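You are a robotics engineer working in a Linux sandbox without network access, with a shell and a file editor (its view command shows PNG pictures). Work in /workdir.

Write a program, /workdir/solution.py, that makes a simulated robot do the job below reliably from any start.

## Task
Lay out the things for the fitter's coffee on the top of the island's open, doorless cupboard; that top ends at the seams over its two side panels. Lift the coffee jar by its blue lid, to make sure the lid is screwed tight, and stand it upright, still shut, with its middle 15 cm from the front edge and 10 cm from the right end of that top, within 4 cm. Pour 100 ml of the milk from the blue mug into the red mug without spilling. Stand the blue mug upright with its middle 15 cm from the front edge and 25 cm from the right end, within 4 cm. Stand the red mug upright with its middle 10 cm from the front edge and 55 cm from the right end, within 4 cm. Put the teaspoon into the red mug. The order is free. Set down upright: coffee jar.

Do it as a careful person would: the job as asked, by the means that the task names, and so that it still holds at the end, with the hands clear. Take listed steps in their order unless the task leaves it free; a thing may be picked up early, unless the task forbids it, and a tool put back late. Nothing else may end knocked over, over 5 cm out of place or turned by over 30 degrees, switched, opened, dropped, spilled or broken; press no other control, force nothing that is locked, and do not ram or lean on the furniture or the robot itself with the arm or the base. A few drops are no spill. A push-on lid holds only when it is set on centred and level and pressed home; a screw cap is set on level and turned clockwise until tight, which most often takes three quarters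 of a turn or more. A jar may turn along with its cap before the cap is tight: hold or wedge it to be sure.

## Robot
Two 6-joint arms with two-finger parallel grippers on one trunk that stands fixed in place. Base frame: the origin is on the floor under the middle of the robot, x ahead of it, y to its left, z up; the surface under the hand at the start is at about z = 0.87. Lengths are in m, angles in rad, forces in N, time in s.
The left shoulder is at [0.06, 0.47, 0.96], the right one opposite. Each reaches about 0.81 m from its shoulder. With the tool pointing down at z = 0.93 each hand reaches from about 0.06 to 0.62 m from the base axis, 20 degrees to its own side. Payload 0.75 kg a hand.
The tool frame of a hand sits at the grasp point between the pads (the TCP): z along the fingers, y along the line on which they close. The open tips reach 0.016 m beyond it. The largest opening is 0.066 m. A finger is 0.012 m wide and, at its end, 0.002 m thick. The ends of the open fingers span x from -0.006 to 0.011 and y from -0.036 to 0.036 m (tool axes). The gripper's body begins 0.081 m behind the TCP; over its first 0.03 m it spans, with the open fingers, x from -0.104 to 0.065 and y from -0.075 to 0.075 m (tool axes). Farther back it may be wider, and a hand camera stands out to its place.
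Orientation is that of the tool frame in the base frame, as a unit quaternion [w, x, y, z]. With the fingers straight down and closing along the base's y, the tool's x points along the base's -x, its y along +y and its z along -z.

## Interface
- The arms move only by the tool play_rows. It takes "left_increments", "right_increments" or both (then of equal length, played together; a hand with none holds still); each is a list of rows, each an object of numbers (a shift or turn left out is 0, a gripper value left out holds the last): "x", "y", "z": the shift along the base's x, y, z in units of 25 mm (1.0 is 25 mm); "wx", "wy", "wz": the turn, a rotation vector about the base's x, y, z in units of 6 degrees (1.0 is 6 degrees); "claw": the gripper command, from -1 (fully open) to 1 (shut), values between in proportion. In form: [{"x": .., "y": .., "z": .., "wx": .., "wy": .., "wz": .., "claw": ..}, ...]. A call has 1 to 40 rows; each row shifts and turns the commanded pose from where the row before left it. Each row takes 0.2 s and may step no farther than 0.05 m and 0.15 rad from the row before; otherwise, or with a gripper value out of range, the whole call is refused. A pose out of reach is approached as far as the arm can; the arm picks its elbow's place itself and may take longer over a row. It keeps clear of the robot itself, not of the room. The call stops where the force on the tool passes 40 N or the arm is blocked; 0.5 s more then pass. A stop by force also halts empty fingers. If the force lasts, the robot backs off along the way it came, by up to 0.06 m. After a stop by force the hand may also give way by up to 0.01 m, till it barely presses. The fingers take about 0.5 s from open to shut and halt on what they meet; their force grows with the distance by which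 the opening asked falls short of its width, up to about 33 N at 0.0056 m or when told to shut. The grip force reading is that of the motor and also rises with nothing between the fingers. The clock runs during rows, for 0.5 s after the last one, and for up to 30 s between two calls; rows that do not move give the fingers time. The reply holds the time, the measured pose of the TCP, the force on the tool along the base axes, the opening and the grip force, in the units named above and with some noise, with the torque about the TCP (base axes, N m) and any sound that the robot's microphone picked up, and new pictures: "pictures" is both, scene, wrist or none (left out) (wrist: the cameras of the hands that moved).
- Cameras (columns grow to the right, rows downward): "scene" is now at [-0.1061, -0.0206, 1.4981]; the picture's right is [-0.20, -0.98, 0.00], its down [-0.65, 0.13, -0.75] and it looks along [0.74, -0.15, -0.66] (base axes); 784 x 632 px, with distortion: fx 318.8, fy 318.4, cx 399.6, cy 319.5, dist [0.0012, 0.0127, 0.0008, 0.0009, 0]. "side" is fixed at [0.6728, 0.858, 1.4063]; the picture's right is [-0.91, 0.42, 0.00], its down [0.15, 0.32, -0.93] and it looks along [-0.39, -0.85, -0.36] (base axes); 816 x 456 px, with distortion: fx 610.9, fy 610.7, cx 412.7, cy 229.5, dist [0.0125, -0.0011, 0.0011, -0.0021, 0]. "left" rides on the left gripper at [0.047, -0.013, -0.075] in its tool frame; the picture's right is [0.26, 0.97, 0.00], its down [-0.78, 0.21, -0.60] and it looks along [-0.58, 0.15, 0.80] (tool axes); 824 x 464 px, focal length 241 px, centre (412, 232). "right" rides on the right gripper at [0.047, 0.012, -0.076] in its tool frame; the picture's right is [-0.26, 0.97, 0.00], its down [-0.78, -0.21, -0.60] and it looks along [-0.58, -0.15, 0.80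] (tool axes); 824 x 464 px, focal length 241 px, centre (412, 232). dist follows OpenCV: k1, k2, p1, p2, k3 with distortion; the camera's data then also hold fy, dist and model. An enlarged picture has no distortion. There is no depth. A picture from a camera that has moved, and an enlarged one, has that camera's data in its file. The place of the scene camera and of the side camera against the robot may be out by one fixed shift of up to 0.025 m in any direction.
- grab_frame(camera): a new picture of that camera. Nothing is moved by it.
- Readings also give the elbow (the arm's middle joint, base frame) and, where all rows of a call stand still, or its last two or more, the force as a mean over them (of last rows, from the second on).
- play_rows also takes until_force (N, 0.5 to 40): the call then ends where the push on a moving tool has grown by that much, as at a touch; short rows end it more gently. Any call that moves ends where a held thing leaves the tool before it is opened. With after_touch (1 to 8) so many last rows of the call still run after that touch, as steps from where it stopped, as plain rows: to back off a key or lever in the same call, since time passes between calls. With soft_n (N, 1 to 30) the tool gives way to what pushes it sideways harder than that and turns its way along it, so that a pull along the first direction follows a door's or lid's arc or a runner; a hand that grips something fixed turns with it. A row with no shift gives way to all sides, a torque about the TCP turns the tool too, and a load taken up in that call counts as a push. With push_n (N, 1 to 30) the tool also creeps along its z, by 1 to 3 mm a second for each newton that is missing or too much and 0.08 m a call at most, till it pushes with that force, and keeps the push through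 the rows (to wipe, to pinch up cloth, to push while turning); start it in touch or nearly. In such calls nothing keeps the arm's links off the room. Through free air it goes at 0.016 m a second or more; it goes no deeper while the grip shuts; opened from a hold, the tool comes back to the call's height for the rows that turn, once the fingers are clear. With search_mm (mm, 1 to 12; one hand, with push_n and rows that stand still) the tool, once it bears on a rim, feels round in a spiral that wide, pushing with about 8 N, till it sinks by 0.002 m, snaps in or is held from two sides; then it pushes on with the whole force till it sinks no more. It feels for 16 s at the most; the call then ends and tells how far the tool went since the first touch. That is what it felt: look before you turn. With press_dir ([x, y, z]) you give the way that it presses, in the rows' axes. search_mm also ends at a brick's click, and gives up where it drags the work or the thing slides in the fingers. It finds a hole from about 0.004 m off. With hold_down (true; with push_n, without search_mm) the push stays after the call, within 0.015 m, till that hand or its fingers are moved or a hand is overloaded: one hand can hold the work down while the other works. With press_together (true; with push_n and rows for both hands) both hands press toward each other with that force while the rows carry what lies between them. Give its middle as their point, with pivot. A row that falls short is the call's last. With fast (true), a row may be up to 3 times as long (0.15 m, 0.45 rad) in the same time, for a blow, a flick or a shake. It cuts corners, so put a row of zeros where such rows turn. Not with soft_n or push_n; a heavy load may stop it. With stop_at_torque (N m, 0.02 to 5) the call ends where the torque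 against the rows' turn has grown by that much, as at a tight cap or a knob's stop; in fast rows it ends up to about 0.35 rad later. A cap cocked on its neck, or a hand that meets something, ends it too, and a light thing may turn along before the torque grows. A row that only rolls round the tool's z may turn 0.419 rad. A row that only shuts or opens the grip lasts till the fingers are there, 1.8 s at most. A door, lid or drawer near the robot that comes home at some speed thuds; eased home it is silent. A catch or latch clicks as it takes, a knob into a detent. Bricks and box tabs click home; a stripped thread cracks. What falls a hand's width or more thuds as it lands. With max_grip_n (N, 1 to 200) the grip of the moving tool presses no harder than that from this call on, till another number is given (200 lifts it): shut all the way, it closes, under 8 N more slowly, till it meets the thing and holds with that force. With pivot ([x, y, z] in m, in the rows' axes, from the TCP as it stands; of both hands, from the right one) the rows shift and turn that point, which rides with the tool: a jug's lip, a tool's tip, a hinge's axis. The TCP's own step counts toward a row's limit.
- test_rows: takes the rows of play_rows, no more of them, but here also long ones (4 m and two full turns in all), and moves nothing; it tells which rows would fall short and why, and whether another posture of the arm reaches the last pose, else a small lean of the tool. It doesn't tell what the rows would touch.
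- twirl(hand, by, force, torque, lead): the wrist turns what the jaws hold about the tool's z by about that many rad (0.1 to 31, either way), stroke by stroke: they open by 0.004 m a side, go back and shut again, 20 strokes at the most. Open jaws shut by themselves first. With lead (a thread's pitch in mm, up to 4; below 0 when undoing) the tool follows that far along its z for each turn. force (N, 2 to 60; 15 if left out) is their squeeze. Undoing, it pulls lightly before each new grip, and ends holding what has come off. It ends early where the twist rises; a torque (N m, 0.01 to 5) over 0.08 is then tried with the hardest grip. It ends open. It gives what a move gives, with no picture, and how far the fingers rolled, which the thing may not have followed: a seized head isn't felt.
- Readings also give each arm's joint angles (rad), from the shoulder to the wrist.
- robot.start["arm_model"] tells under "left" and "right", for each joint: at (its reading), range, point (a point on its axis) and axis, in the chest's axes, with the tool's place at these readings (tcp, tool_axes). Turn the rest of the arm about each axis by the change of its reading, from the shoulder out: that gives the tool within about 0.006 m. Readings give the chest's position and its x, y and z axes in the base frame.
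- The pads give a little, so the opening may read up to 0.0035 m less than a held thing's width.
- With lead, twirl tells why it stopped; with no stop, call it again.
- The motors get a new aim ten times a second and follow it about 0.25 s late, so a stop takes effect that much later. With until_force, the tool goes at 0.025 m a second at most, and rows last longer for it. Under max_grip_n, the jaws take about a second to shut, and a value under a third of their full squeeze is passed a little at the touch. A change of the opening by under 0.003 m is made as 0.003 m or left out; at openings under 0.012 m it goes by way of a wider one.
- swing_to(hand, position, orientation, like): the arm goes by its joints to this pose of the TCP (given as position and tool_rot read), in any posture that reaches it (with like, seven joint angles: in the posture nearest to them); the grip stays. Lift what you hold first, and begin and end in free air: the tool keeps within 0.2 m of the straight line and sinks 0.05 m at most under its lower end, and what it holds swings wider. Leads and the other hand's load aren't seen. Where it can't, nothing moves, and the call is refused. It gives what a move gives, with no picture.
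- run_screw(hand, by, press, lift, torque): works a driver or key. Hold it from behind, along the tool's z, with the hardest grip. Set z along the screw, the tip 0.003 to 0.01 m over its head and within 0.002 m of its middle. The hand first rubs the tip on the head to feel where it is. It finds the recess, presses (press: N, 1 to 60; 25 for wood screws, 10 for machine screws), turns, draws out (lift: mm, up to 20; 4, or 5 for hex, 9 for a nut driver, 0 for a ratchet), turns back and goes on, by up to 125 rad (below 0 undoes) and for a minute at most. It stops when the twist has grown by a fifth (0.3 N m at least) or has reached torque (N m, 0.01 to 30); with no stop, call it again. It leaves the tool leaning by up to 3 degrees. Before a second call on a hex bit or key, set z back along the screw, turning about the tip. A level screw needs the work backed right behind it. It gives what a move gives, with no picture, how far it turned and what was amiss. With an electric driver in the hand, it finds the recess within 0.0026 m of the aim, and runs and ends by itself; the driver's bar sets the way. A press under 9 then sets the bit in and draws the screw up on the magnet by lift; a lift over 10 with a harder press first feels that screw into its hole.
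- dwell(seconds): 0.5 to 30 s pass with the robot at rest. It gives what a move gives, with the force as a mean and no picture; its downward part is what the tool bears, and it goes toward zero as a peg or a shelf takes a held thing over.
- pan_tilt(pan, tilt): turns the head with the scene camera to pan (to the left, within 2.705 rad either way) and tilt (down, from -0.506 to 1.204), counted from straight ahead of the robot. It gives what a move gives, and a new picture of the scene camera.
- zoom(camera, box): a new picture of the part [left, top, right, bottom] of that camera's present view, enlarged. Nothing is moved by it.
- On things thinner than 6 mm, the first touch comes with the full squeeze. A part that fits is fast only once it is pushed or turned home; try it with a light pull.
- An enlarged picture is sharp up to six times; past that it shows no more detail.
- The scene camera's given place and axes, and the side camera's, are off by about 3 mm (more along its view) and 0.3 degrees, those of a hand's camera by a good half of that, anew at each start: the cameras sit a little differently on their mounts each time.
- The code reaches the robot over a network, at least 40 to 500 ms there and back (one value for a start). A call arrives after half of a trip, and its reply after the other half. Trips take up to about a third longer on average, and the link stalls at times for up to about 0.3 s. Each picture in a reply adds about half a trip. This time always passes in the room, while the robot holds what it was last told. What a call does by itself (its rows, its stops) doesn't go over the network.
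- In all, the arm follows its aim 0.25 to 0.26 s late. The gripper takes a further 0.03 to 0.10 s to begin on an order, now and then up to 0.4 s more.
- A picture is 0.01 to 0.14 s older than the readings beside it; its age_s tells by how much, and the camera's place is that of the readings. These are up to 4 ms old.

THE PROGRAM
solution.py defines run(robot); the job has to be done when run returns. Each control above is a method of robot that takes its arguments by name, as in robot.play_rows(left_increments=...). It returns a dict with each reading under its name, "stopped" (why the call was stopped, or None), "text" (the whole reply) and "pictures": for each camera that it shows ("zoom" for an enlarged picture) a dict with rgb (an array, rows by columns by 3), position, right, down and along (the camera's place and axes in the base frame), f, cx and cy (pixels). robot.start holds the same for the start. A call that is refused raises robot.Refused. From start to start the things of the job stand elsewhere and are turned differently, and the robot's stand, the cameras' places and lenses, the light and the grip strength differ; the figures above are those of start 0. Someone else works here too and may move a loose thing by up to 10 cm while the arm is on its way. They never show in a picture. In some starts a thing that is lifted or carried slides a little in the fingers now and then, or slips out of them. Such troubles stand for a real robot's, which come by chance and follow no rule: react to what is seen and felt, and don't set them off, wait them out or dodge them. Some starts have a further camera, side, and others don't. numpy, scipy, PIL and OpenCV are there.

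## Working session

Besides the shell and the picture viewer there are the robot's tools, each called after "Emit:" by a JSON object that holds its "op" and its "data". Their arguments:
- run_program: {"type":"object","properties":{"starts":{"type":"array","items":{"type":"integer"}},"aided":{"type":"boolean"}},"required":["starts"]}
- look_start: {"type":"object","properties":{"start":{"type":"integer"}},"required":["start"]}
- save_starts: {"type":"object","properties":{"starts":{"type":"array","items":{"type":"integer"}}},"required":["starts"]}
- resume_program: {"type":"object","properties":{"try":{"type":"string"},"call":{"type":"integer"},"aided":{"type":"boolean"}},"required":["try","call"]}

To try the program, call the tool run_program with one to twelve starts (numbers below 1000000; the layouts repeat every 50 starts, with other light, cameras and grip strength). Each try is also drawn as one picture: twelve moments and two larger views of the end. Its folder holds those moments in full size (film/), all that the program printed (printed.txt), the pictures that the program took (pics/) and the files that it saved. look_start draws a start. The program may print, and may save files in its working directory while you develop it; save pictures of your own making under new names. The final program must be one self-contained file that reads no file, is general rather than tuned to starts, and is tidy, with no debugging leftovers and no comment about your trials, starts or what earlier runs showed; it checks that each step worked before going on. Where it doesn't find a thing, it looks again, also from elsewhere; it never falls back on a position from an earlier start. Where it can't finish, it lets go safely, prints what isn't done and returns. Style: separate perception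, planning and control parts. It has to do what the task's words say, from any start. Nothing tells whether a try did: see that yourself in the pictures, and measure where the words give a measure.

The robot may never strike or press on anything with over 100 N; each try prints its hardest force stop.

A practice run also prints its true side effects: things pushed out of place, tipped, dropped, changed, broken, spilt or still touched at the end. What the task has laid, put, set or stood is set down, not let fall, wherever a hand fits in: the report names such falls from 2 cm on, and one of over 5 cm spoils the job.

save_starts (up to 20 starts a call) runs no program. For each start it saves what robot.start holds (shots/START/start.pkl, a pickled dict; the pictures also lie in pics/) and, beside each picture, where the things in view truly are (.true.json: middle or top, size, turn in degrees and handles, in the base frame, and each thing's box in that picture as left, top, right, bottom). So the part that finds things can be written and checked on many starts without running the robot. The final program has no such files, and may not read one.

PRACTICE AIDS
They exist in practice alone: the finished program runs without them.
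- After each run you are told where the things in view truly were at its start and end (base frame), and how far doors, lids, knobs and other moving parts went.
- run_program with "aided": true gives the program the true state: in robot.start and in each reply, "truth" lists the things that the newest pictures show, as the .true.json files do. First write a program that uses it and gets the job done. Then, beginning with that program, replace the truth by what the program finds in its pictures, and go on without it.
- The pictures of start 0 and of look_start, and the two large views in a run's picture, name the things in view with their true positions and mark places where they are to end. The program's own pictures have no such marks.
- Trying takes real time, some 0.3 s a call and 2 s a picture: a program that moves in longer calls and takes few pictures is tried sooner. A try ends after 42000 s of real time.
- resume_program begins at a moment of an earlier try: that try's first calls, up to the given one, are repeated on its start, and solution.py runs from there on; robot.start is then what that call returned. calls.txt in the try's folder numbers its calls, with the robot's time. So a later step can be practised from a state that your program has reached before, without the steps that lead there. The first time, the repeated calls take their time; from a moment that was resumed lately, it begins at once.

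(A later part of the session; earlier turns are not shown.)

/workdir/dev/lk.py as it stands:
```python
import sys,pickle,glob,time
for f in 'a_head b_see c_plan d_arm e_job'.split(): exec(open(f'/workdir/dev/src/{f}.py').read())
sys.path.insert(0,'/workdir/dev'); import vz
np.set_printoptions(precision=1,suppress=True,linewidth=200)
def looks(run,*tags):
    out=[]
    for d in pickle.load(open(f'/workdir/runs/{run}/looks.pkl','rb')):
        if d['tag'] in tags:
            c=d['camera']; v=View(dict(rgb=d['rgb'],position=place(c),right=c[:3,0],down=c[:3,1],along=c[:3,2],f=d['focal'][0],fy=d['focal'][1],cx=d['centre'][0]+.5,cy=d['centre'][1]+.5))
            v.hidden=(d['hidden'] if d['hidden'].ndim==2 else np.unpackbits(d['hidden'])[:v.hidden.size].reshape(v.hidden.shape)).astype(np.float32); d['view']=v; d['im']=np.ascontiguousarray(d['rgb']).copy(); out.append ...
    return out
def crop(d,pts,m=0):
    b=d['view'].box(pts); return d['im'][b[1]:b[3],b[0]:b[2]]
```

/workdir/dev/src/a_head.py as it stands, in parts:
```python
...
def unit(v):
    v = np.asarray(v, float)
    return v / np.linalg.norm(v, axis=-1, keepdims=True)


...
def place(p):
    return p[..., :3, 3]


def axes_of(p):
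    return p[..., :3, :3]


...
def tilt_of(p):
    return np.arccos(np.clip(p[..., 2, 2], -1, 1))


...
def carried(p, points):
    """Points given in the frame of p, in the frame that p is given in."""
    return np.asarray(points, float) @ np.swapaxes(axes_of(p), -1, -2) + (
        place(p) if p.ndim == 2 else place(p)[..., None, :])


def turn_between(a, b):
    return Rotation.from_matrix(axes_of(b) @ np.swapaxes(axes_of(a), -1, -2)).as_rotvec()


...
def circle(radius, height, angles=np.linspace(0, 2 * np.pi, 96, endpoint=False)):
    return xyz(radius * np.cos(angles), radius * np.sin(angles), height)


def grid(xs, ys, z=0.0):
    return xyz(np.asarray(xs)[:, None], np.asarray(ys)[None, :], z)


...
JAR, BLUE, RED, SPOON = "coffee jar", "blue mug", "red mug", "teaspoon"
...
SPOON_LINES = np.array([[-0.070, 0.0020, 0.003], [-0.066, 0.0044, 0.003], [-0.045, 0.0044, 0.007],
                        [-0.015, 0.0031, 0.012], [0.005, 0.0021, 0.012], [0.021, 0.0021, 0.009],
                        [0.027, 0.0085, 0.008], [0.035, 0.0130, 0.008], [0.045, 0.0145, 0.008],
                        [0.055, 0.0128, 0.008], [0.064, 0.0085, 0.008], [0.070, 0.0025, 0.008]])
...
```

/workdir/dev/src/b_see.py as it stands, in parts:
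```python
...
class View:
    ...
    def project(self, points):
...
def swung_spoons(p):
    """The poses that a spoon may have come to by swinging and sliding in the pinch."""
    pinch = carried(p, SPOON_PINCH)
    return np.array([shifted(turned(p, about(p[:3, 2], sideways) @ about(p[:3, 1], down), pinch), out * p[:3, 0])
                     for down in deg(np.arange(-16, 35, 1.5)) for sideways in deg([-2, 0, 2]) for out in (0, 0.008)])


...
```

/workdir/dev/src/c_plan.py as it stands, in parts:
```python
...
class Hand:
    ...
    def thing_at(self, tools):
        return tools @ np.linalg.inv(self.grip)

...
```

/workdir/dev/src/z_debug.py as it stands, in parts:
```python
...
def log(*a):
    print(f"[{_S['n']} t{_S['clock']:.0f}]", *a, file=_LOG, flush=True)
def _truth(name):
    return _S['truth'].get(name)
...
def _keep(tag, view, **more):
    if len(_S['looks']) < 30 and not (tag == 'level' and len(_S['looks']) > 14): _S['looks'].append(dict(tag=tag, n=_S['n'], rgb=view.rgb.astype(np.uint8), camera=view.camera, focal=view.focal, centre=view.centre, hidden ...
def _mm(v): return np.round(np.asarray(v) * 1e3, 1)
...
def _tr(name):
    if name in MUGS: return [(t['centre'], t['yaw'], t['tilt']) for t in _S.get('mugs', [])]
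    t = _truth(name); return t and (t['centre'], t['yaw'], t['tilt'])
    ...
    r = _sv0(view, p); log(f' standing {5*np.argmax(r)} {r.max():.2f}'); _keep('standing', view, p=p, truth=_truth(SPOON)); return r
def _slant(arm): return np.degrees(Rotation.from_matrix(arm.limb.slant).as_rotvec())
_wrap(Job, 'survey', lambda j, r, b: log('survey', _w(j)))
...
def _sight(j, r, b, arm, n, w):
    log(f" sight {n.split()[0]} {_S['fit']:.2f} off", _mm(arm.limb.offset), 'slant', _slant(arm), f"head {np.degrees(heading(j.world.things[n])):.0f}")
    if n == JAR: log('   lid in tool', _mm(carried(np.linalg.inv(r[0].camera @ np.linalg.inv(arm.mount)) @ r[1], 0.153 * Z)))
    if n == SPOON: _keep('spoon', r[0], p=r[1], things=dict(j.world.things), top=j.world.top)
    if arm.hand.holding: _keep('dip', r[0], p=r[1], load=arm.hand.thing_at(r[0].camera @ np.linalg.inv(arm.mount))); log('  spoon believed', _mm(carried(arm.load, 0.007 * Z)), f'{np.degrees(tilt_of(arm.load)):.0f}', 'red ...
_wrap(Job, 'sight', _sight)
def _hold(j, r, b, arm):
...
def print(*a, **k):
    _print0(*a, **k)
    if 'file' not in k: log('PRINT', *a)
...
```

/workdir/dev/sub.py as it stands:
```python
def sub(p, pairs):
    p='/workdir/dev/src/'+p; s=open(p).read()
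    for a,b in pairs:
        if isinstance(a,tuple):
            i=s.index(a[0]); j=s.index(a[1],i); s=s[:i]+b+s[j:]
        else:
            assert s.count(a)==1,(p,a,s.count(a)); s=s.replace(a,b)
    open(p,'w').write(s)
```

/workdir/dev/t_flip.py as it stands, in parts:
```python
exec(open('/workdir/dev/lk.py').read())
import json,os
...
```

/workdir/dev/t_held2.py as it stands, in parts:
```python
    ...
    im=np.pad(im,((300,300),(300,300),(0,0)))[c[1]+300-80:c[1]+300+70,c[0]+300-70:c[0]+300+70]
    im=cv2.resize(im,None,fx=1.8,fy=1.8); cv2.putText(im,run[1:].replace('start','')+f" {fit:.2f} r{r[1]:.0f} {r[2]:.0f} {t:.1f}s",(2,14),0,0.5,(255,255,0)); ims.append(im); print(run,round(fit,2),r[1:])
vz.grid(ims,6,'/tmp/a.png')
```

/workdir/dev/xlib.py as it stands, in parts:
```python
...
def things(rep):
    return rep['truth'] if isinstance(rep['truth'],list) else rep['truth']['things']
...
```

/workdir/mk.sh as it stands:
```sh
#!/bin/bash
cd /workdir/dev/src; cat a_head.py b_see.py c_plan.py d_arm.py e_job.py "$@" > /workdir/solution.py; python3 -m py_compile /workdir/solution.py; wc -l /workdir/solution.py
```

```bash
cd /workdir; python3 - <<'EOF'
exec(open('/workdir/dev/sub.py').read())
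sub('z_debug.py',[
("def _slant(arm):","""_fh0 = find_held_spoon; _fheld0 = fit_held
def fit_held(view, *a):
    r = _fheld0(view, *a); _S['fit'] = r[1]; _S['last'] = (view, None, r[0]); return r
def find_held_spoon(before, view, poses):
    r = _fh0(before, view, poses); e = poses[11 * 6 + 2]; t = _truth(SPOON)
    log(f' HELD fit {r[1]:.2f} swing', np.degrees(turn_between(e, r[0])) @ axes_of(e), f'tilt {np.degrees(tilt_of(r[0])):.0f} true', t and t['tilt']); _keep('held0', before); _keep('held', view, p=r[0], e=e); return r
def _slant(arm):"""),
("    if n == SPOON: _keep('spoon', r[0], p=r[1], things=dict(j.world.things), top=j.world.top)\n",""),
("    if arm.hand.holding: _keep('dip', r[0], p=r[1], load=arm.hand.thing_at(r[0].camera @ np.linalg.inv(arm.mount))); log('  spoon believed', _mm(carried(arm.load, 0.007 * Z)), f'{np.degrees(tilt_of(arm.load)):.0f}', 'red', _mm(place(j.world.things[RED])), _tr(SPOON), _tr(RED))\n",""),
])
EOF
./mk.sh z_debug.py; cp -r dev/src dev/src_bak_0950
```

```text
2144 /workdir/solution.py
```

Emit:
{"op": "run_program", "data": {"starts": [9,11,14,1,3,4], "aided": true}}

```text
start 9: the program ran to its end; ended at 2257 s after 1120 calls; force stops 0; side effects: tea mug1 tipped; spilled 157 ml or g; spoon is still touched; something was spilt; picture: runs/026_start9/film.png
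truly, at the start (base frame, m): coffee jar middle [0.382, -0.239, 0.951], turned -119.0 degrees; island open cupboard top top [0.35, -0.125, 0.87], turned -90.0 degrees; mug middle [0.409, 0.108, 0.917], turned -166.0 degrees; mug middle [0.37, -0.03, 0.917], turned 45.0 degrees; teaspoon middle [0.251, -0.139, 0.877], turned -99.0 degrees; lid middle [0.382, -0.239, 1.023], turned -119.0 degrees; tool battery middle [0.486, 0.398, 0.908], turned -86.0 degrees; battery two release catch middle [0.492, 0.341, 0.908], turned to -0.0 degrees (shut 0.0, open 12.0); cordless drill middle [0.602, 0.419, 0.903], turned -86.0 degrees; cordless drill trigger middle [0.614, 0.391, 0.902], slid to -0.0 (shut 0.0, open 0.009)
truly, at the end (base frame, m): coffee jar middle [0.364, -0.352, 0.951], turned -134.0 degrees; island open cupboard top top [0.35, -0.125, 0.87], turned -90.0 degrees; mug middle [0.394, 0.09, 0.9], turned 161.0 degrees; mug middle [0.312, 0.086, 0.917], turned -53.0 degrees; teaspoon middle [0.173, 0.295, 0.863], turned 27.0 degrees; lid middle [0.364, -0.352, 1.023], turned -134.0 degrees; tool battery middle [0.486, 0.398, 0.908], turned -86.0 degrees; last cleat screw middle [0.52, 0.59, 0.926], slid to 0.0 (shut 0.0, open 0.018); battery two release catch middle [0.492, 0.341, 0.908], turned to -0.0 degrees (shut 0.0, open 12.0); long spirit level middle [0.549, -0.561, 0.898], turned 92.0 degrees; middle cleat screw middle [0.52, 0.71, 0.926], slid to 0.0 (shut 0.0, open 0.018); cordless drill middle [0.602, 0.419, 0.903], turned -86.0 degrees; cordless drill trigger middle [0.614, 0.391, 0.902], slid to -0.0 (shut 0.0, open 0.009); cleat panel middle [0.56, 0.71, 0.889], turned -90.0 degrees
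truly, parts that move: battery two release catch turns from 0 (shut) to 12 (open) degrees: -0 at the start, -0 to -0 on the way, -0 at the end; cordless drill trigger slides from 0 (shut) to 9 (open) mm: -0 at the start, -0 to -0 on the way, -0 at the end; last cleat screw slides from 0 (shut) to 18 (open) mm: 0 at the start, 0 to 0 on the way, 0 at the end; middle cleat screw slides from 0 (shut) to 18 (open) mm: 0 at the start, 0 to 0 on the way, 0 at the end; cordless drill chuck turns from 0 (shut) to 360 (open) degrees: -0 at the start, -0 to -0 on the way, -0 at the end
has to be taken anew.
While putting the spoon into the red mug: the spoon has swung in the fingers and has to be taken anew.
While putting the spoon into the red mug: the spoon has swung in the fingers and has to be taken anew.
While putting the spoon into the red mug: no way was found to handle the teaspoon.
While putting the spoon into the red mug: no way was found to handle the teaspoon.
While putting the spoon into the red mug: no way was found to handle the teaspoon.
While putting the spoon into the red mug: no way was found to handle the teaspoon.
While standing the blue mug in its place: a thing can't be found.
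While standing the blue mug in its place: a thing can't be found.
While standing the blue mug in its place: a thing can't be found.
While standing the blue mug in its place: a thing can't be found.
While pouring the milk: the mugs are not ready.
While pouring the milk: the mugs are not ready.
While pouring the milk: the mugs are not ready.
While pouring the milk: the mugs are not ready.
While putting the spoon into the red mug: no way was found to handle the teaspoon.
While putting the spoon into the red mug: no way was found to handle the teaspoon.
While putting the spoon into the red mug: no way was found to handle the teaspoon.
While putting the spoon into the red mug: no way was found to handle the teaspoon.
While standing the blue mug in its place: a thing can't be found.
While standing the blue mug in its place: a thing can't be found.
While standing the blue mug in its place: a thing can't be found.
While standing the blue mug in its place: a thing can't be found.
While pouring the milk: the mugs are not ready.
While pouring the milk: the mugs are not ready.
While pouring the milk: the mugs are not ready.
While pouring the milk: the mugs are not ready.
While putting the spoon into the red mug: no way was found to handle the teaspoon.
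While putting the spoon into the red mug: no way was found to handle the teaspoon.
While putting the spoon into the red mug: no way was found to handle the teaspoon.
While putting the spoon into the red mug: no way was found to handle the teaspoon.
While standing the blue mug in its place: a thing can't be found.
While standing the blue mug in its place: a thing can't be found.
While standing the blue mug in its place: a thing can't be found.
While standing the blue mug in its place: a thing can't be found.
Not done: pouring the milk; putting the spoon into the red mug; standing the blue mug in its place.

start 11: the program ran to its end; ended at 849 s after 368 calls; force stops 0; side effects: spoon on the floor; picture: runs/026_start11/film.png
truly, at the start (base frame, m): coffee jar middle [0.443, -0.169, 0.951], turned 129.0 degrees; island open cupboard top top [0.4, -0.075, 0.87], turned -90.0 degrees; mug middle [0.455, 0.172, 0.917], turned 126.0 degrees; mug middle [0.44, 0.006, 0.917], turned 66.0 degrees; teaspoon middle [0.3, -0.092, 0.877], turned -65.0 degrees; lid middle [0.443, -0.169, 1.023], turned 129.0 degrees; tool battery middle [0.536, 0.448, 0.908], turned -86.0 degrees; battery two release catch middle [0.542, 0.391, 0.908], turned to -0.0 degrees (shut 0.0, open 12.0)
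truly, at the end (base frame, m): coffee jar middle [0.409, -0.302, 0.951], turned 114.0 degrees; island open cupboard top top [0.4, -0.075, 0.87], turned -90.0 degrees; mug middle [0.417, -0.159, 0.917], turned -32.0 degrees; mug middle [0.369, 0.158, 0.917], turned 72.0 degrees; teaspoon middle [0.213, -0.222, 0.008], turned 47.0 degrees; lid middle [0.409, -0.302, 1.023], turned 114.0 degrees; tool battery middle [0.536, 0.448, 0.908], turned -86.0 degrees; battery two release catch middle [0.542, 0.391, 0.908], turned to -0.0 degrees (shut 0.0, open 12.0); last cleat screw middle [0.57, 0.64, 0.926], slid to 0.0 (shut 0.0, open 0.018); long spirit level middle [0.599, -0.511, 0.898], turned 92.0 degrees
truly, parts that move: battery two release catch turns from 0 (shut) to 12 (open) degrees: -0 at the start, -0 to -0 on the way, -0 at the end; last cleat screw slides from 0 (shut) to 18 (open) mm: 0 at the start, 0 to 0 on the way, 0 at the end; cordless drill trigger slides from 0 (shut) to 9 (open) mm: -0 at the start, -0 to -0 on the way, -0 at the end; cordless drill chuck turns from 0 (shut) to 360 (open) degrees: -0 at the start, -0 to -0 on the way, -0 at the end
While putting the spoon into the red mug: the fingers missed the teaspoon or have it askew.
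While putting the spoon into the red mug: the teaspoon may have been moved.
While putting the spoon into the red mug: the fingers missed the teaspoon or have it askew.
While putting the spoon into the red mug: a thing can't be found.
While putting the spoon into the red mug: a thing can't be found.
While putting the spoon into the red mug: a thing can't be found.
While putting the spoon into the red mug: a thing can't be found.
While putting the spoon into the red mug: a thing can't be found.
While putting the spoon into the red mug: a thing can't be found.
While putting the spoon into the red mug: a thing can't be found.
While putting the spoon into the red mug: a thing can't be found.
While putting the spoon into the red mug: a thing can't be found.
Not done: putting the spoon into the red mug.

start 14: the program ran to its end; ended at 312 s after 197 calls; force stops 0; side effects: none; picture: runs/026_start14/film.png
truly, at the start (base frame, m): coffee jar middle [0.503, -0.152, 0.951], turned 169.0 degrees; island open cupboard top top [0.4, -0.025, 0.87], turned -90.0 degrees; mug middle [0.411, 0.238, 0.917], turned 53.0 degrees; mug middle [0.449, 0.085, 0.917], turned 14.0 degrees; teaspoon middle [0.338, -0.08, 0.877], turned -72.0 degrees; lid middle [0.503, -0.152, 1.023], turned 169.0 degrees
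truly, at the end (base frame, m): coffee jar middle [0.413, -0.255, 0.951], turned 170.0 degrees; island open cupboard top top [0.4, -0.025, 0.87], turned -90.0 degrees; mug middle [0.404, -0.108, 0.917], turned 174.0 degrees; mug middle [0.367, 0.205, 0.917], turned 65.0 degrees; teaspoon middle [0.379, 0.188, 0.939], turned 167.0 degrees; lid middle [0.413, -0.255, 1.023], turned 170.0 degrees; tool battery middle [0.536, 0.498, 0.908], turned -86.0 degrees; battery two release catch middle [0.542, 0.441, 0.908], turned to -0.0 degrees (shut 0.0, open 12.0); long spirit level middle [0.599, -0.462, 0.898], turned 92.0 degrees; last cleat screw middle [0.57, 0.69, 0.926], slid to 0.0 (shut 0.0, open 0.018)
truly, parts that move: battery two release catch turns from 0 (shut) to 12 (open) degrees: -0 at the start, -0 to -0 on the way, -0 at the end; last cleat screw slides from 0 (shut) to 18 (open) mm: 0 at the start, 0 to 0 on the way, 0 at the end; cordless drill chuck turns from 0 (shut) to 360 (open) degrees: -0 at the start, -0 to -0 on the way, -0 at the end; cordless drill trigger slides from 0 (shut) to 9 (open) mm: -0 at the start, -0 to -0 on the way, -0 at the end
The coffee things are laid out.

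start 1: the program ran to its end; ended at 538 s after 308 calls; force stops 0; side effects: none; picture: runs/026_start1/film.png
truly, at the start (base frame, m): coffee jar middle [0.451, -0.236, 0.951], turned 97.0 degrees; island open cupboard top top [0.35, -0.075, 0.87], turned -90.0 degrees; mug middle [0.387, 0.186, 0.917], turned 111.0 degrees; mug middle [0.391, 0.026, 0.917], turned -169.0 degrees; teaspoon middle [0.273, -0.077, 0.877], turned 177.0 degrees; lid middle [0.451, -0.236, 1.023], turned 97.0 degrees; battery two release catch middle [0.492, 0.391, 0.908], turned to -0.0 degrees (shut 0.0, open 12.0)
truly, at the end (base frame, m): coffee jar middle [0.361, -0.3, 0.951], turned 106.0 degrees; island open cupboard top top [0.35, -0.075, 0.87], turned -90.0 degrees; mug middle [0.358, -0.148, 0.917], turned 145.0 degrees; mug middle [0.307, 0.158, 0.917], turned 77.0 degrees; teaspoon middle [0.318, 0.128, 0.94], turned 157.0 degrees; lid middle [0.361, -0.3, 1.023], turned 106.0 degrees; tool battery middle [0.486, 0.448, 0.908], turned -86.0 degrees; battery two release catch middle [0.492, 0.391, 0.908], turned to -0.0 degrees (shut 0.0, open 12.0); last cleat screw middle [0.52, 0.64, 0.926], slid to 0.0 (shut 0.0, open 0.018); long spirit level middle [0.549, -0.511, 0.898], turned 92.0 degrees; middle cleat screw middle [0.52, 0.76, 0.926], slid to 0.0 (shut 0.0, open 0.018); cordless drill middle [0.602, 0.469, 0.903], turned -86.0 degrees; cordless drill trigger middle [0.614, 0.441, 0.902], slid to -0.0 (shut 0.0, open 0.009)
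truly, parts that move: battery two release catch turns from 0 (shut) to 12 (open) degrees: -0 at the start, -0 to -0 on the way, -0 at the end; cordless drill trigger slides from 0 (shut) to 9 (open) mm: -0 at the start, -0 to -0 on the way, -0 at the end; last cleat screw slides from 0 (shut) to 18 (open) mm: 0 at the start, 0 to 0 on the way, 0 at the end; middle cleat screw slides from 0 (shut) to 18 (open) mm: 0 at the start, 0 to 0 on the way, 0 at the end; cordless drill chuck turns from 0 (shut) to 360 (open) degrees: -0 at the start, -0 to -0 on the way, -0 at the end
While putting the spoon into the red mug: the spoon has swung in the fingers and has to be taken anew.
While putting the spoon into the red mug: the spoon has swung in the fingers and has to be taken anew.
While putting the spoon into the red mug: the teaspoon is not where it was seen.
While putting the spoon into the red mug: the fingers missed the teaspoon or have it askew.
While standing the blue mug in its place: the blue mug has to be taken in another way.
The coffee things are laid out.

start 3: the program ran to its end; ended at 540 s after 285 calls; force stops 0; side effects: none; picture: runs/026_start3/film.png
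truly, at the start (base frame, m): coffee jar middle [0.498, -0.189, 0.951], turned 38.0 degrees; island open cupboard top top [0.45, -0.025, 0.87], turned -90.0 degrees; mug middle [0.499, 0.224, 0.917], turned 160.0 degrees; mug middle [0.511, 0.072, 0.917], turned -29.0 degrees; teaspoon middle [0.399, -0.066, 0.877], turned -23.0 degrees; lid middle [0.498, -0.189, 1.023], turned 38.0 degrees
truly, at the end (base frame, m): coffee jar middle [0.463, -0.252, 0.951], turned 39.0 degrees; island open cupboard top top [0.45, -0.025, 0.87], turned -90.0 degrees; mug middle [0.458, -0.102, 0.917], turned 178.0 degrees; mug middle [0.407, 0.2, 0.917], turned 88.0 degrees; teaspoon middle [0.423, 0.194, 0.94], turned -163.0 degrees; lid middle [0.463, -0.252, 1.023], turned 39.0 degrees; tool battery middle [0.586, 0.498, 0.908], turned -86.0 degrees; battery two release catch middle [0.592, 0.441, 0.908], turned to -0.0 degrees (shut 0.0, open 12.0)
truly, parts that move: battery two release catch turns from 0 (shut) to 12 (open) degrees: -0 at the start, -0 to -0 on the way, -0 at the end; cordless drill chuck turns from 0 (shut) to 360 (open) degrees: -0 at the start, -0 to -0 on the way, -0 at the end; cordless drill trigger slides from 0 (shut) to 9 (open) mm: -0 at the start, -0 to -0 on the way, -0 at the end; cordless drill direction switch slides from 0 (shut) to 14 (open) mm: 0 at the start, 0 to 0 on the way, 0 at the end; last cleat screw slides from 0 (shut) to 18 (open) mm: 0 at the start, 0 to 0 on the way, 0 at the end
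While putting the spoon into the red mug: the teaspoon may have been moved.
While putting the spoon into the red mug: the teaspoon may have been moved.
While putting the spoon into the red mug: the red mug is not where it was seen.
While putting the spoon into the red mug: the fingers missed the teaspoon or have it askew.
While putting the spoon into the red mug: the red mug may have been moved.
The coffee things are laid out.

start 4: the program ran to its end; ended at 582 s after 293 calls; force stops 0; side effects: none; picture: runs/026_start4/film.png
truly, at the start (base frame, m): coffee jar middle [0.498, -0.249, 0.951], turned -80.0 degrees; island open cupboard top top [0.4, -0.025, 0.87], turned -90.0 degrees; mug middle [0.445, 0.214, 0.917], turned 9.0 degrees; mug middle [0.378, 0.104, 0.917], turned -179.0 degrees; teaspoon middle [0.359, -0.1, 0.877], turned 124.0 degrees; lid middle [0.498, -0.249, 1.023], turned -80.0 degrees
truly, at the end (base frame, m): coffee jar middle [0.405, -0.256, 0.951], turned -79.0 degrees; island open cupboard top top [0.4, -0.025, 0.87], turned -90.0 degrees; mug middle [0.416, -0.11, 0.917], turned -90.0 degrees; mug middle [0.354, 0.197, 0.917], turned -171.0 degrees; teaspoon middle [0.389, 0.205, 0.939], turned -177.0 degrees; lid middle [0.405, -0.256, 1.023], turned -79.0 degrees; tool battery middle [0.536, 0.498, 0.908], turned -86.0 degrees; battery two release catch middle [0.542, 0.441, 0.908], turned to -0.0 degrees (shut 0.0, open 12.0); long spirit level middle [0.599, -0.461, 0.898], turned 92.0 degrees
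truly, parts that move: battery two release catch turns from 0 (shut) to 12 (open) degrees: -0 at the start, -0 to -0 on the way, -0 at the end; cordless drill trigger slides from 0 (shut) to 9 (open) mm: -0 at the start, -0 to -0 on the way, -0 at the end; cordless drill chuck turns from 0 (shut) to 360 (open) degrees: -0 at the start, -0 to -0 on the way, -0 at the end
While standing the red mug in its place: the red mug is not where it was seen.
The coffee things are laid out.
```

```bash
cd /workdir; head -75 runs/026_start9/log.txt | tail -n +36 | cut -c1-190; grep -h "HELD" runs/026_start*/log.txt | cut -c1-100
```

```text
[69 t115] survey blue[212 563]-165 teaspoon[ 36 311]-97 coffee[152  98]0 red[ 87 553]-50
[69 t115] PLAN left blue mug Pour lean 0 az -70 end 70.0
[72 t122]  sight blue 0.89 off [-15.8  -0.7   0.8] slant [ 1.2  0.  -0. ] head -165
[74 t126]  sight blue 0.96 off [-15.4  -0.9   1.1] slant [ 1.1  0.  -0. ] head -165
[76 t130]  shut w 5.1 shift [ 0.7 -0.3 -1.6]
[78 t132]  hold 0.87 w 5.1 moved [-0.4 -0.1 20. ] [ 2.3 -0.5 -0. ]
[78 t132] PRINT While pouring the milk: the blue mug has slid in the fingers and has to be taken anew.
[78 t132] RECOVER [('blue mug', True, 0.0051), (None, False, 0.0659)] fit 0.87
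[81 t137]  locate True 0.68 off [-13.7  -2.5  -0.1] slant [ 1.5 -0.4 -0. ] tilt 0.5
[92 t149]  touch exp 0.0 went 18.2 calls 10
[97 t160] survey teaspoon[ 36 311]-97 coffee[152  98]-0 red[ 87 553]-50 blue[205 572]155
[97 t160] PLAN left blue mug Pour lean 0 az -70 end 70.0
[100 t168]  sight blue 0.93 off [-15.3  -1.3   0.5] slant [ 1.  -0.1 -0. ] head 155
[102 t172]  sight blue 0.94 off [-14.8  -2.4   1.1] slant [ 1.  -0.1 -0. ] head 155
[104 t176]  shut w 5.1 shift [-0.2 -0.7 -0.6]
[106 t178]  hold 0.80 w 5.1 moved [-1.  -0.3  1. ] [ 1.3  0.8 -0. ]
[106 t178]   path z [ 31  76  84  92 100 107 114 121 127 134 142 152 145] tilt [ 1  1  2  5  9 12 16 20 24 28 32 36 38]
[107 t181] STOPPED stopped in row 9 (left hand): the held thing left the tool; the commanded pose i [[0.407, 0.138, 1.034], [0.266, -0.507, 1.162]]
[107 t181] PRINT While pouring the milk: the blue mug slipped out of the fingers.
[107 t181] RECOVER [('blue mug', True, 0.0), (None, False, 0.0659)] fit 0.80
[110 t186]   move left [ 1.1  0.9 -8.4]
[112 t192] survey teaspoon[ 36 311]-97 coffee[152  98]0 red[ 87 553]-50 blue[212 607]160
[112 t192] PLAN left blue mug Pour lean 0 az 95 end 70.0
[115 t199]  sight blue 0.83 off [-17.6  -0.9   1. ] slant [ 0.6  0.7 -0. ] head 160
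[119 t205]   move left [-0.7 -0.7 -2.4] [-0.3 -0.  -3.6] [ 0.1 -0.5 -1.9] [-0.4 -0.9  1.3]
[120 t205]  sight blue 0.85 off [-17.8  -1.7   0.7] slant [ 0.6  0.4 -0. ] head 165
[123 t211]  shut w 3.9 shift [ 1.2 -1.1  0. ]
[125 t212]  hold 0.74 w 3.9 moved [ 0.8 -1.9 -1.7] [-0.9  0.1  0. ]
[125 t212]   path z [ 36  85 118 125 143 145] tilt [ 1  6 11 20 31 38]
[126 t215] STOPPED stopped in row 4 (left hand): the held thing left the tool; the commanded pose i [[0.42, 0.119, 1.036], [0.266, -0.507, 1.163]]
[126 t215] PRINT While pouring the milk: the blue mug slipped out of the fingers.
[126 t215] RECOVER [('blue mug', True, 0.0), (None, False, 0.0659)] fit 0.74
[129 t220]   move left [-0.   0.2 -8.7]
[143 t253] survey teaspoon[ 36 311]-96 coffee[152  98]0 red[ 87 552]-55
[143 t253] PRINT While pouring the milk: the mugs are not ready.
[143 t253] RECOVER [(None, False, 0.0659), (None, False, 0.0659)] fit 0.59
[156 t281] survey teaspoon[ 36 311]-96 coffee[152  98]0 red[ 87 552]-55
[156 t281] PRINT While pouring the milk: the mugs are not ready.
[156 t281] RECOVER [(None, False, 0.0659), (None, False, 0.0659)] fit 0.47
[169 t309] survey teaspoon[ 36 310]-96 coffee[152  98]-0 red[ 87 552]-55
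[139 t224]  HELD fit 0.49 swing [-0.5 25.5  2. ] tilt 100 true 81
[182 t301]  HELD fit 0.54 swing [-0.6 33.   1.9] tilt 108 true 87
[268 t456]  HELD fit 0.47 swing [-0.  3.  0.] tilt 78 true 91
[160 t249]  HELD fit 0.71 swing [-0.1  6.   2. ] tilt 81 true 79
[274 t514]  HELD fit 0.83 swing [0. 0. 0.] tilt 74 true 75
[232 t456]  HELD fit 0.68 swing [-0.  0.  2.] tilt 75 true 75
[217 t400]  HELD fit 0.60 swing [ 0. 30. -0.] tilt 104 true 73
[276 t510]  HELD fit 0.63 swing [-0.3 18.   2. ] tilt 92 true 73
[334 t620]  HELD fit 0.50 swing [-0.4 22.5  2. ] tilt 97 true 80
[392 t729]  HELD fit 0.66 swing [-0.3 18.   2. ] tilt 92 true 73
[452 t839]  HELD fit 0.62 swing [-0.4 19.5  2. ] tilt 94 true 73
[514 t950]  HELD fit 0.60 swing [-0.3 18.   2. ] tilt 92 true 75
[573 t1063]  HELD fit 0.57 swing [-0.3 18.   2. ] tilt 93 true 74
[629 t1170]  HELD fit 0.58 swing [-0.  31.5 -0. ] tilt 106 true 77
```

```bash
cd /workdir; awk '/teaspoon/&&/PLAN/{f=1} f' runs/026_start11/log.txt | cut -c1-200 | head -34; for s in 1 3; do echo == $s; awk '/teaspoon/&&/PLAN/{f=1} f' runs/026_start$s/log.txt | grep -v "  move\|hold\|path z\|standing \|locate" | cut -c1-130 | head -52; done
```

```text
[110 t210] PLAN left teaspoon Dip lean 15 az 180 end [270.  74.]
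[113 t219]  sight teaspoon 0.71 off [ 11.2 -18.7  -0.1] slant [ 1.1 -1.3 -0.3] head -61
[118 t228]   move left [-2.7 -0.3 -2.7] [-1.9 -0.6 -0.8] [ 0.6 -0.9  3.1] [0.4 0.1 3.4] [-0.4  0.5 -1.3]
[119 t228]  sight teaspoon 0.68 off [  8.  -13.7  -0.1] slant [ 1.1 -1.3 -0.3] head -61
[126 t238]  touch exp 10.1 went 11.1 calls 4
[127 t239]  shut w 1.7 shift [-5.1 -2.9  0. ]
[127 t239] PRINT While putting the spoon into the red mug: the fingers missed the teaspoon or have it askew.
[127 t239] RECOVER [('teaspoon', False, 0.0017), (None, False, 0.0659)] fit 0.68
[132 t252] survey teaspoon[ 19 300]-69 coffee[148  99]0 red[101 543]70 blue[141 433]40
[132 t252] PLAN left teaspoon Dip lean 30 az 180 end [285.  74.]
[135 t262]  sight teaspoon 0.54 off [ 14.4 -27.8  -0.1] slant [ 1.1 -1.3 -0.3] head -66
[139 t268] PRINT While putting the spoon into the red mug: the teaspoon may have been moved.
[139 t268] RECOVER [('teaspoon', False, 0.0328), (None, False, 0.0659)] fit 0.49
[144 t281] survey teaspoon[ 19 300]-69 coffee[148  99]0 red[101 543]70 blue[141 433]40
[144 t281] PLAN left teaspoon Dip lean 15 az 180 end [ 0. 74.]
[147 t290]  sight teaspoon 0.58 off [ 11.4 -18.8  -0.1] slant [ 1.1 -1.3 -0.3] head -67
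[151 t296]  sight teaspoon 0.54 off [ 10.8 -17.8  -0.1] slant [ 1.1 -1.3 -0.3] head -65
[156 t302]   move left [-2.7 -0.9  1.9] [-1.7 -2.1  1.9] [ 0.   0.5 -4. ] [-1.   1.8 -3.7] [-0.6 -0.8  1.6]
[161 t310]  touch exp 13.7 went 15.3 calls 4
[162 t311]  shut w 1.7 shift [ 1.  -0.5  0.3]
[162 t311] PRINT While putting the spoon into the red mug: the fingers missed the teaspoon or have it askew.
[162 t311] RECOVER [('teaspoon', False, 0.0017), (None, False, 0.0659)] fit 0.54
[164 t314] SOUND ['heard: thud, thud']
[179 t363] survey coffee[148  99]0 red[101 543]70 blue[141 433]40
[182 t368]  sight red 0.85 off [ 10.4 -13.4   0.2] slant [ 0.9 -1.3 -0.3] head 75
[183 t374]  standing 200 0.23
[183 t374]  standing 325 0.46
[183 t374] PRINT While putting the spoon into the red mug: a thing can't be found.
[183 t374] RECOVER [(None, False, 0.0657), (None, False, 0.0659)] fit 0.85
[196 t408] survey coffee[148  99]0 red[101 543]70 blue[140 433]40
[196 t408] PLAN right blue mug Put lean 20 az -107 end [141.8 254.8]
[199 t415]  sight blue 0.88 off [ 4.2 -7.9  4.9] slant [ 0.3 -1.1 -0. ] head 40
[201 t420]  sight blue 0.94 off [ 4.  -7.9  4.1] slant [ 0.4 -1.3 -0. ] head 40
[203 t424]  shut w 7.1 shift [ 0.3  0.1 -0.4]
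== 1
[114 t190] PLAN right teaspoon Dip lean 0 az 180 end [45. 74.]
[117 t197]  sight teaspoon 0.87 off [-25.9  18.7   4.4] slant [ 5.5 -1.1 -0. ] head 176
[119 t201]  sight teaspoon 0.89 off [-23.5  19.3   4.4] slant [ 5.5 -1.1 -0. ] head 176
[127 t210]  touch exp 11.5 went 12.8 calls 4
[128 t211]  shut w 7.9 shift [ 0.1 -0.8  0. ]
[132 t218]  sight red 0.54 off [-39.2  -3.6   3. ] slant [ 5.7 -0.8  0. ] head 80
[135 t221]  sight red 0.54 off [-40.1 -12.4  -3.5] slant [ 8.2 -0.4  0. ] head 80
[139 t224]  HELD fit 0.49 swing [-0.5 25.5  2. ] tilt 100 true 81
[139 t224] PRINT While putting the spoon into the red mug: the spoon has swung in the fingers and has to be taken anew.
[139 t224] RECOVER [(None, False, 0.0655), ('teaspoon', True, 0.0079)] fit 0.54
[149 t242]  touch exp 0.0 went 6.1 calls 6
[154 t253] survey coffee[149 100]-0 red[ 92 542]75 blue[173 473]-35 teaspoon[ 24 386]99
[157 t261]  sight red 0.87 off [-16.7   7.7   0.6] slant [ 0.5 -0.1  0.3] head 80
[158 t266] PLAN right teaspoon Dip lean 0 az 180 end [45. 74.]
[161 t272]  sight teaspoon 0.73 off [-27.2  14.1   4.4] slant [ 8.2 -0.4  0. ] head 100
[164 t276]  sight teaspoon 0.66 off [-25.1  14.2   4.4] slant [ 8.2 -0.4  0. ] head 101
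[170 t284]  touch exp 9.3 went 8.8 calls 4
[171 t285]  shut w 8.3 shift [-1.3 -0.4 -0.3]
[175 t295]  sight red 0.45 off [-37.9 -12.1  -0.2] slant [ 7.8 -0.2  0.1] head 80
[178 t298]  sight red 0.48 off [-42.4 -17.8  -8. ] slant [10.2 -0.7  0. ] head 80
[182 t301]  HELD fit 0.54 swing [-0.6 33.   1.9] tilt 108 true 87
[182 t301] PRINT While putting the spoon into the red mug: the spoon has swung in the fingers and has to be taken anew.
[182 t301] RECOVER [(None, False, 0.0655), ('teaspoon', True, 0.0083)] fit 0.48
[191 t318]  touch exp 0.0 went 4.7 calls 5
[196 t329] survey coffee[149 100]-0 red[ 92 542]75 blue[173 473]-35 teaspoon[ 19 385]99
[199 t337]  sight red 0.90 off [-17.    8.2   0.5] slant [ 0.3 -0.2  0.3] head 80
[200 t342] PLAN right teaspoon Dip lean 0 az 180 end [45. 74.]
[203 t348]  sight teaspoon 0.69 off [-27.1   8.2   4.4] slant [10.2 -0.7  0. ] head 101
[207 t353] PRINT While putting the spoon into the red mug: the teaspoon is not where it was seen.
[207 t353] RECOVER [(None, False, 0.0655), ('teaspoon', False, 0.0331)] fit 0.06
[212 t365] survey coffee[149 100]-0 red[ 92 542]80 blue[173 473]-35 teaspoon[ 49 314]102
[215 t372]  sight red 0.87 off [-17.    8.2   0.5] slant [ 0.4 -0.1  0.3] head 80
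[216 t377] PLAN right teaspoon Dip lean 15 az 180 end [45. 74.]
[219 t383]  sight teaspoon 0.65 off [-10.1   0.4   4.4] slant [10.2 -0.7  0. ] head 101
[223 t388]  sight teaspoon 0.64 off [-5.1 -4.3  4.4] slant [10.2 -0.7  0. ] head 99
[229 t395]  touch exp 10.6 went 6.6 calls 3
[230 t397]  shut w 0.0 shift [0.1 0.4 0.1]
[230 t397] PRINT While putting the spoon into the red mug: the fingers missed the teaspoon or have it askew.
[230 t397] RECOVER [(None, False, 0.0655), ('teaspoon', False, 0.0)] fit 0.64
[235 t407] survey coffee[149 100]-0 red[ 92 542]80 blue[173 473]-35 teaspoon[ 64 318]89
[238 t414]  sight red 0.87 off [-17.    8.5   0.5] slant [0.6 0.  0.3] head 80
[239 t418] PLAN right teaspoon Dip lean 0 az 180 end [30. 74.]
[242 t424]  sight teaspoon 0.80 off [-22.    4.6   4.4] slant [10.2 -0.7  0. ] head 90
[248 t432]  sight teaspoon 0.77 off [-21.7   4.3   4.4] slant [10.2 -0.7  0. ] head 90
[257 t442]  touch exp 14.8 went 14.1 calls 4
[258 t443]  shut w 7.9 shift [-3.6  1.2 -0.1]
[262 t450]  sight red 0.60 off [-41.1 -13.4  -8.3] slant [ 9.  -0.9  0. ] head 80
[265 t454]  sight red 0.49 off [-47.3 -17.9 -14.3] slant [11.2 -2.9 -0.1] head 80
[268 t456]  HELD fit 0.47 swing [-0.  3.  0.] tilt 78 true 91
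[277 t478]  sight red 0.82 off [-16.7   7.7   0.4] slant [ 0.5 -0.1  0.3] head 80
[279 t482] survey coffee[149 100]-0 red[ 92 542]80 blue[173 473]-35 teaspoon[ 92 542]-40
[279 t482] PLAN right blue mug Put lean 20 az -127 end [145.3 258.2]
== 3
[120 t206] PLAN left teaspoon Dip lean 30 az 180 end [285.  74.]
[123 t215] PRINT While putting the spoon into the red mug: the teaspoon may have been moved.
[123 t215] RECOVER [(None, False, 0.0658), (None, False, 0.066)] fit 0.54
[125 t225] survey teaspoon[ 89 284]-22 coffee[153  99]-0 red[ 96 535]90 blue[104 432]-115
[125 t225] PLAN left teaspoon Dip lean 30 az 180 end [285.  74.]
[128 t234]  sight teaspoon 0.54 off [  7.9 -17.6   0.7] slant [ 3.5 -1.8 -0.6] head -23
[133 t242] PRINT While putting the spoon into the red mug: the teaspoon may have been moved.
[133 t242] RECOVER [('teaspoon', False, 0.0328), (None, False, 0.066)] fit 0.57
[138 t253] survey teaspoon[ 89 284]-22 coffee[153  99]-0 red[ 96 535]90 blue[104 432]-115
[138 t253] PLAN left teaspoon Dip lean 30 az 180 end [285.  74.]
[141 t262]  sight teaspoon 0.58 off [  6.3 -15.9   0.7] slant [ 3.5 -1.8 -0.6] head -22
[144 t268]  sight teaspoon 0.55 off [ -7.9 -10.7   0.7] slant [ 3.5 -1.8 -0.6] head -22
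[149 t274]  touch exp 8.5 went 5.3 calls 3
[150 t276]  shut w 7.5 shift [-0.8 -0.7 -0.2]
[154 t285] PRINT While putting the spoon into the red mug: the red mug is not where it was seen.
[154 t285] RECOVER [('teaspoon', True, 0.0077), (None, False, 0.066)] fit 0.19
[170 t310]  touch exp 0.0 went 23.1 calls 12
[184 t346] survey coffee[153  99]-0 red[ 96 535]90 blue[104 432]-115 teaspoon[214 535]-76
[187 t352]  sight red 0.86 off [-10.2  -3.9   0.1] slant [ 3.5 -1.9 -0.6] head 90
[188 t356] PLAN left teaspoon Dip lean 30 az 180 end [345.  74.]
[191 t361]  sight teaspoon 0.65 off [-21.4  11.    0.1] slant [ 3.5 -1.9 -0.6] head -80
[194 t367]  sight teaspoon 0.62 off [-20.5  16.    0.1] slant [ 3.5 -1.9 -0.6] head -80
[201 t376]  touch exp 9.8 went 13.7 calls 5
[202 t377]  shut w 0.0 shift [-2.5 -1.2 -0.4]
[202 t377] PRINT While putting the spoon into the red mug: the fingers missed the teaspoon or have it askew.
[202 t377] RECOVER [('teaspoon', False, 0.0), (None, False, 0.066)] fit 0.62
[216 t414] survey coffee[153  99]-0 red[ 96 535]90 blue[104 432]-115 teaspoon[227 510]-76
[216 t414] PLAN right blue mug Put lean 35 az 57 end [159.5 249.9]
[219 t422]  sight blue 0.90 off [-14.2  -5.9   0.4] slant [-1.7 -0.5  0. ] head -120
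[222 t428]  sight blue 0.89 off [-13.9  -6.6  -1. ] slant [-1.7 -0.   0. ] head -120
[224 t432]  shut w 8.8 shift [0.1 0.4 0.2]
[229 t438] MOVED coffee[153  99]-0 red[ 96 535]90 teaspoon[222 528]-91
[237 t448]  touch exp 9.5 went 7.4 calls 3
[242 t459] survey coffee[153  99]-0 red[ 96 535]90 teaspoon[221 529]-90 blue[165 250]180
[245 t466] PRINT While putting the spoon into the red mug: the red mug may have been moved.
[245 t466] RECOVER [(None, False, 0.066), (None, False, 0.0658)] fit 0.83
[247 t470] survey coffee[153  99]-0 red[ 96 535]90 teaspoon[221 529]-89 blue[165 250]180
[250 t476]  sight red 0.85 off [-9.9 -3.3  0.2] slant [ 3.6 -1.9 -0.6] head 90
[251 t481] PLAN left teaspoon Dip lean 15 az 180 end [15. 74.]
[254 t486]  sight teaspoon 0.77 off [-16.7   2.    0.2] slant [ 3.6 -1.9 -0.6] head -79
[257 t491]  sight teaspoon 0.69 off [-17.6   2.7   0.2] slant [ 3.6 -1.9 -0.6] head -79
[264 t500]  touch exp 10.1 went 13.3 calls 5
[265 t501]  shut w 8.1 shift [-2.  -0.8 -0.2]
[269 t509]  sight red 0.52 off [-11.7 -12.1  10.7] slant [ 1.8 -2.9 -0.7] head 90
[271 t511]  sight red 0.54 off [-14.  -11.    9.4] slant [ 1.4 -3.5 -0.7] head 90
[274 t514]  HELD fit 0.83 swing [0. 0. 0.] tilt 74 true 75
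[283 t536]  sight red 0.82 off [-9.8 -3.8  0.1] slant [ 3.6 -1.8 -0.6] head 90
[285 t540] survey coffee[153  99]-0 red[ 96 535]90 blue[165 250]-180 teaspoon[ 96 535]25
[285 t540] PRINT The coffee things are laid out.
```

```bash
cd /workdir; cat > dev/t_held3.py <<'EOF'
exec(open('/workdir/dev/lk.py').read())
ims=[]
for run in sys.argv[1:]:
  L0,L1=looks(run,'held0'),looks(run,'held')
  for a,b in list(zip(L0,L1))[:2]:
    va,vb=a['view'],b['view']; p,fit=find_held_spoon(va,vb,swung_spoons(b['e'])); r=np.degrees(turn_between(b['e'],p))@axes_of(b['e']); print(run,f'{fit:.2f}',r,vb.focal)
    sl=[np.stack(np.gradient(cv2.GaussianBlur(np.log(v.rgb.sum(2)+60),(0,0),0.9)),-1) for v in (va,vb)]
    e=np.minimum(*map(norm,sl))*(unit(sl[0]+1e-9)*unit(sl[1]+1e-9)).sum(-1)**4*(1-vb.hidden)
    e=np.repeat(np.clip(e/0.04*255,0,255).astype(np.uint8)[...,None],3,2)
    for q,col in((p,(0,255,0)),(b['e'],(255,0,0))):
      for x,half,h in SPOON_LINES[5:]:
        for s in(-1,1): cv2.circle(e,tuple(int(a) for a in vb.project(carried(q,np.array([x,s*half,h])))),3,col,-1)
    c=int(vb.project(carried(b['e'],np.array([0.045,0,0.008])))[0]); ims+=[np.pad(i,((0,0),(200,200),(0,0)))[:,c+200-90:c+200+90] for i in (a['im'],b['im'],e)]
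vz.grid(ims,9,'/tmp/a.png')
EOF
python3 dev/t_held3.py 026_start1 026_start9 026_start3 026_start4; cat runs/026_start1/pics/117_zoom.json | head -c 600; ls runs/026_start1
```

```text
026_start1 0.51 [ 0. -4. -0.] [613.6 613.6]
026_start1 0.57 [-0.6 33.5  1.9] [613.6 613.6]
026_start9 0.58 [ 0.  30.5 -0. ] [744.5 744.5]
026_start9 0.65 [-0.3 18.5  2. ] [744.5 744.5]
026_start3 0.84 [ 0. -1. -0.] [749.5 749.5]
026_start4 0.70 [-0.   0.5  2. ] [603.7 603.7]
calls.txt
film
film.png
log.txt
looks.pkl
pics
printed.txt
solution.pycat: runs/026_start1/pics/117_zoom.json: No such file or directory
```

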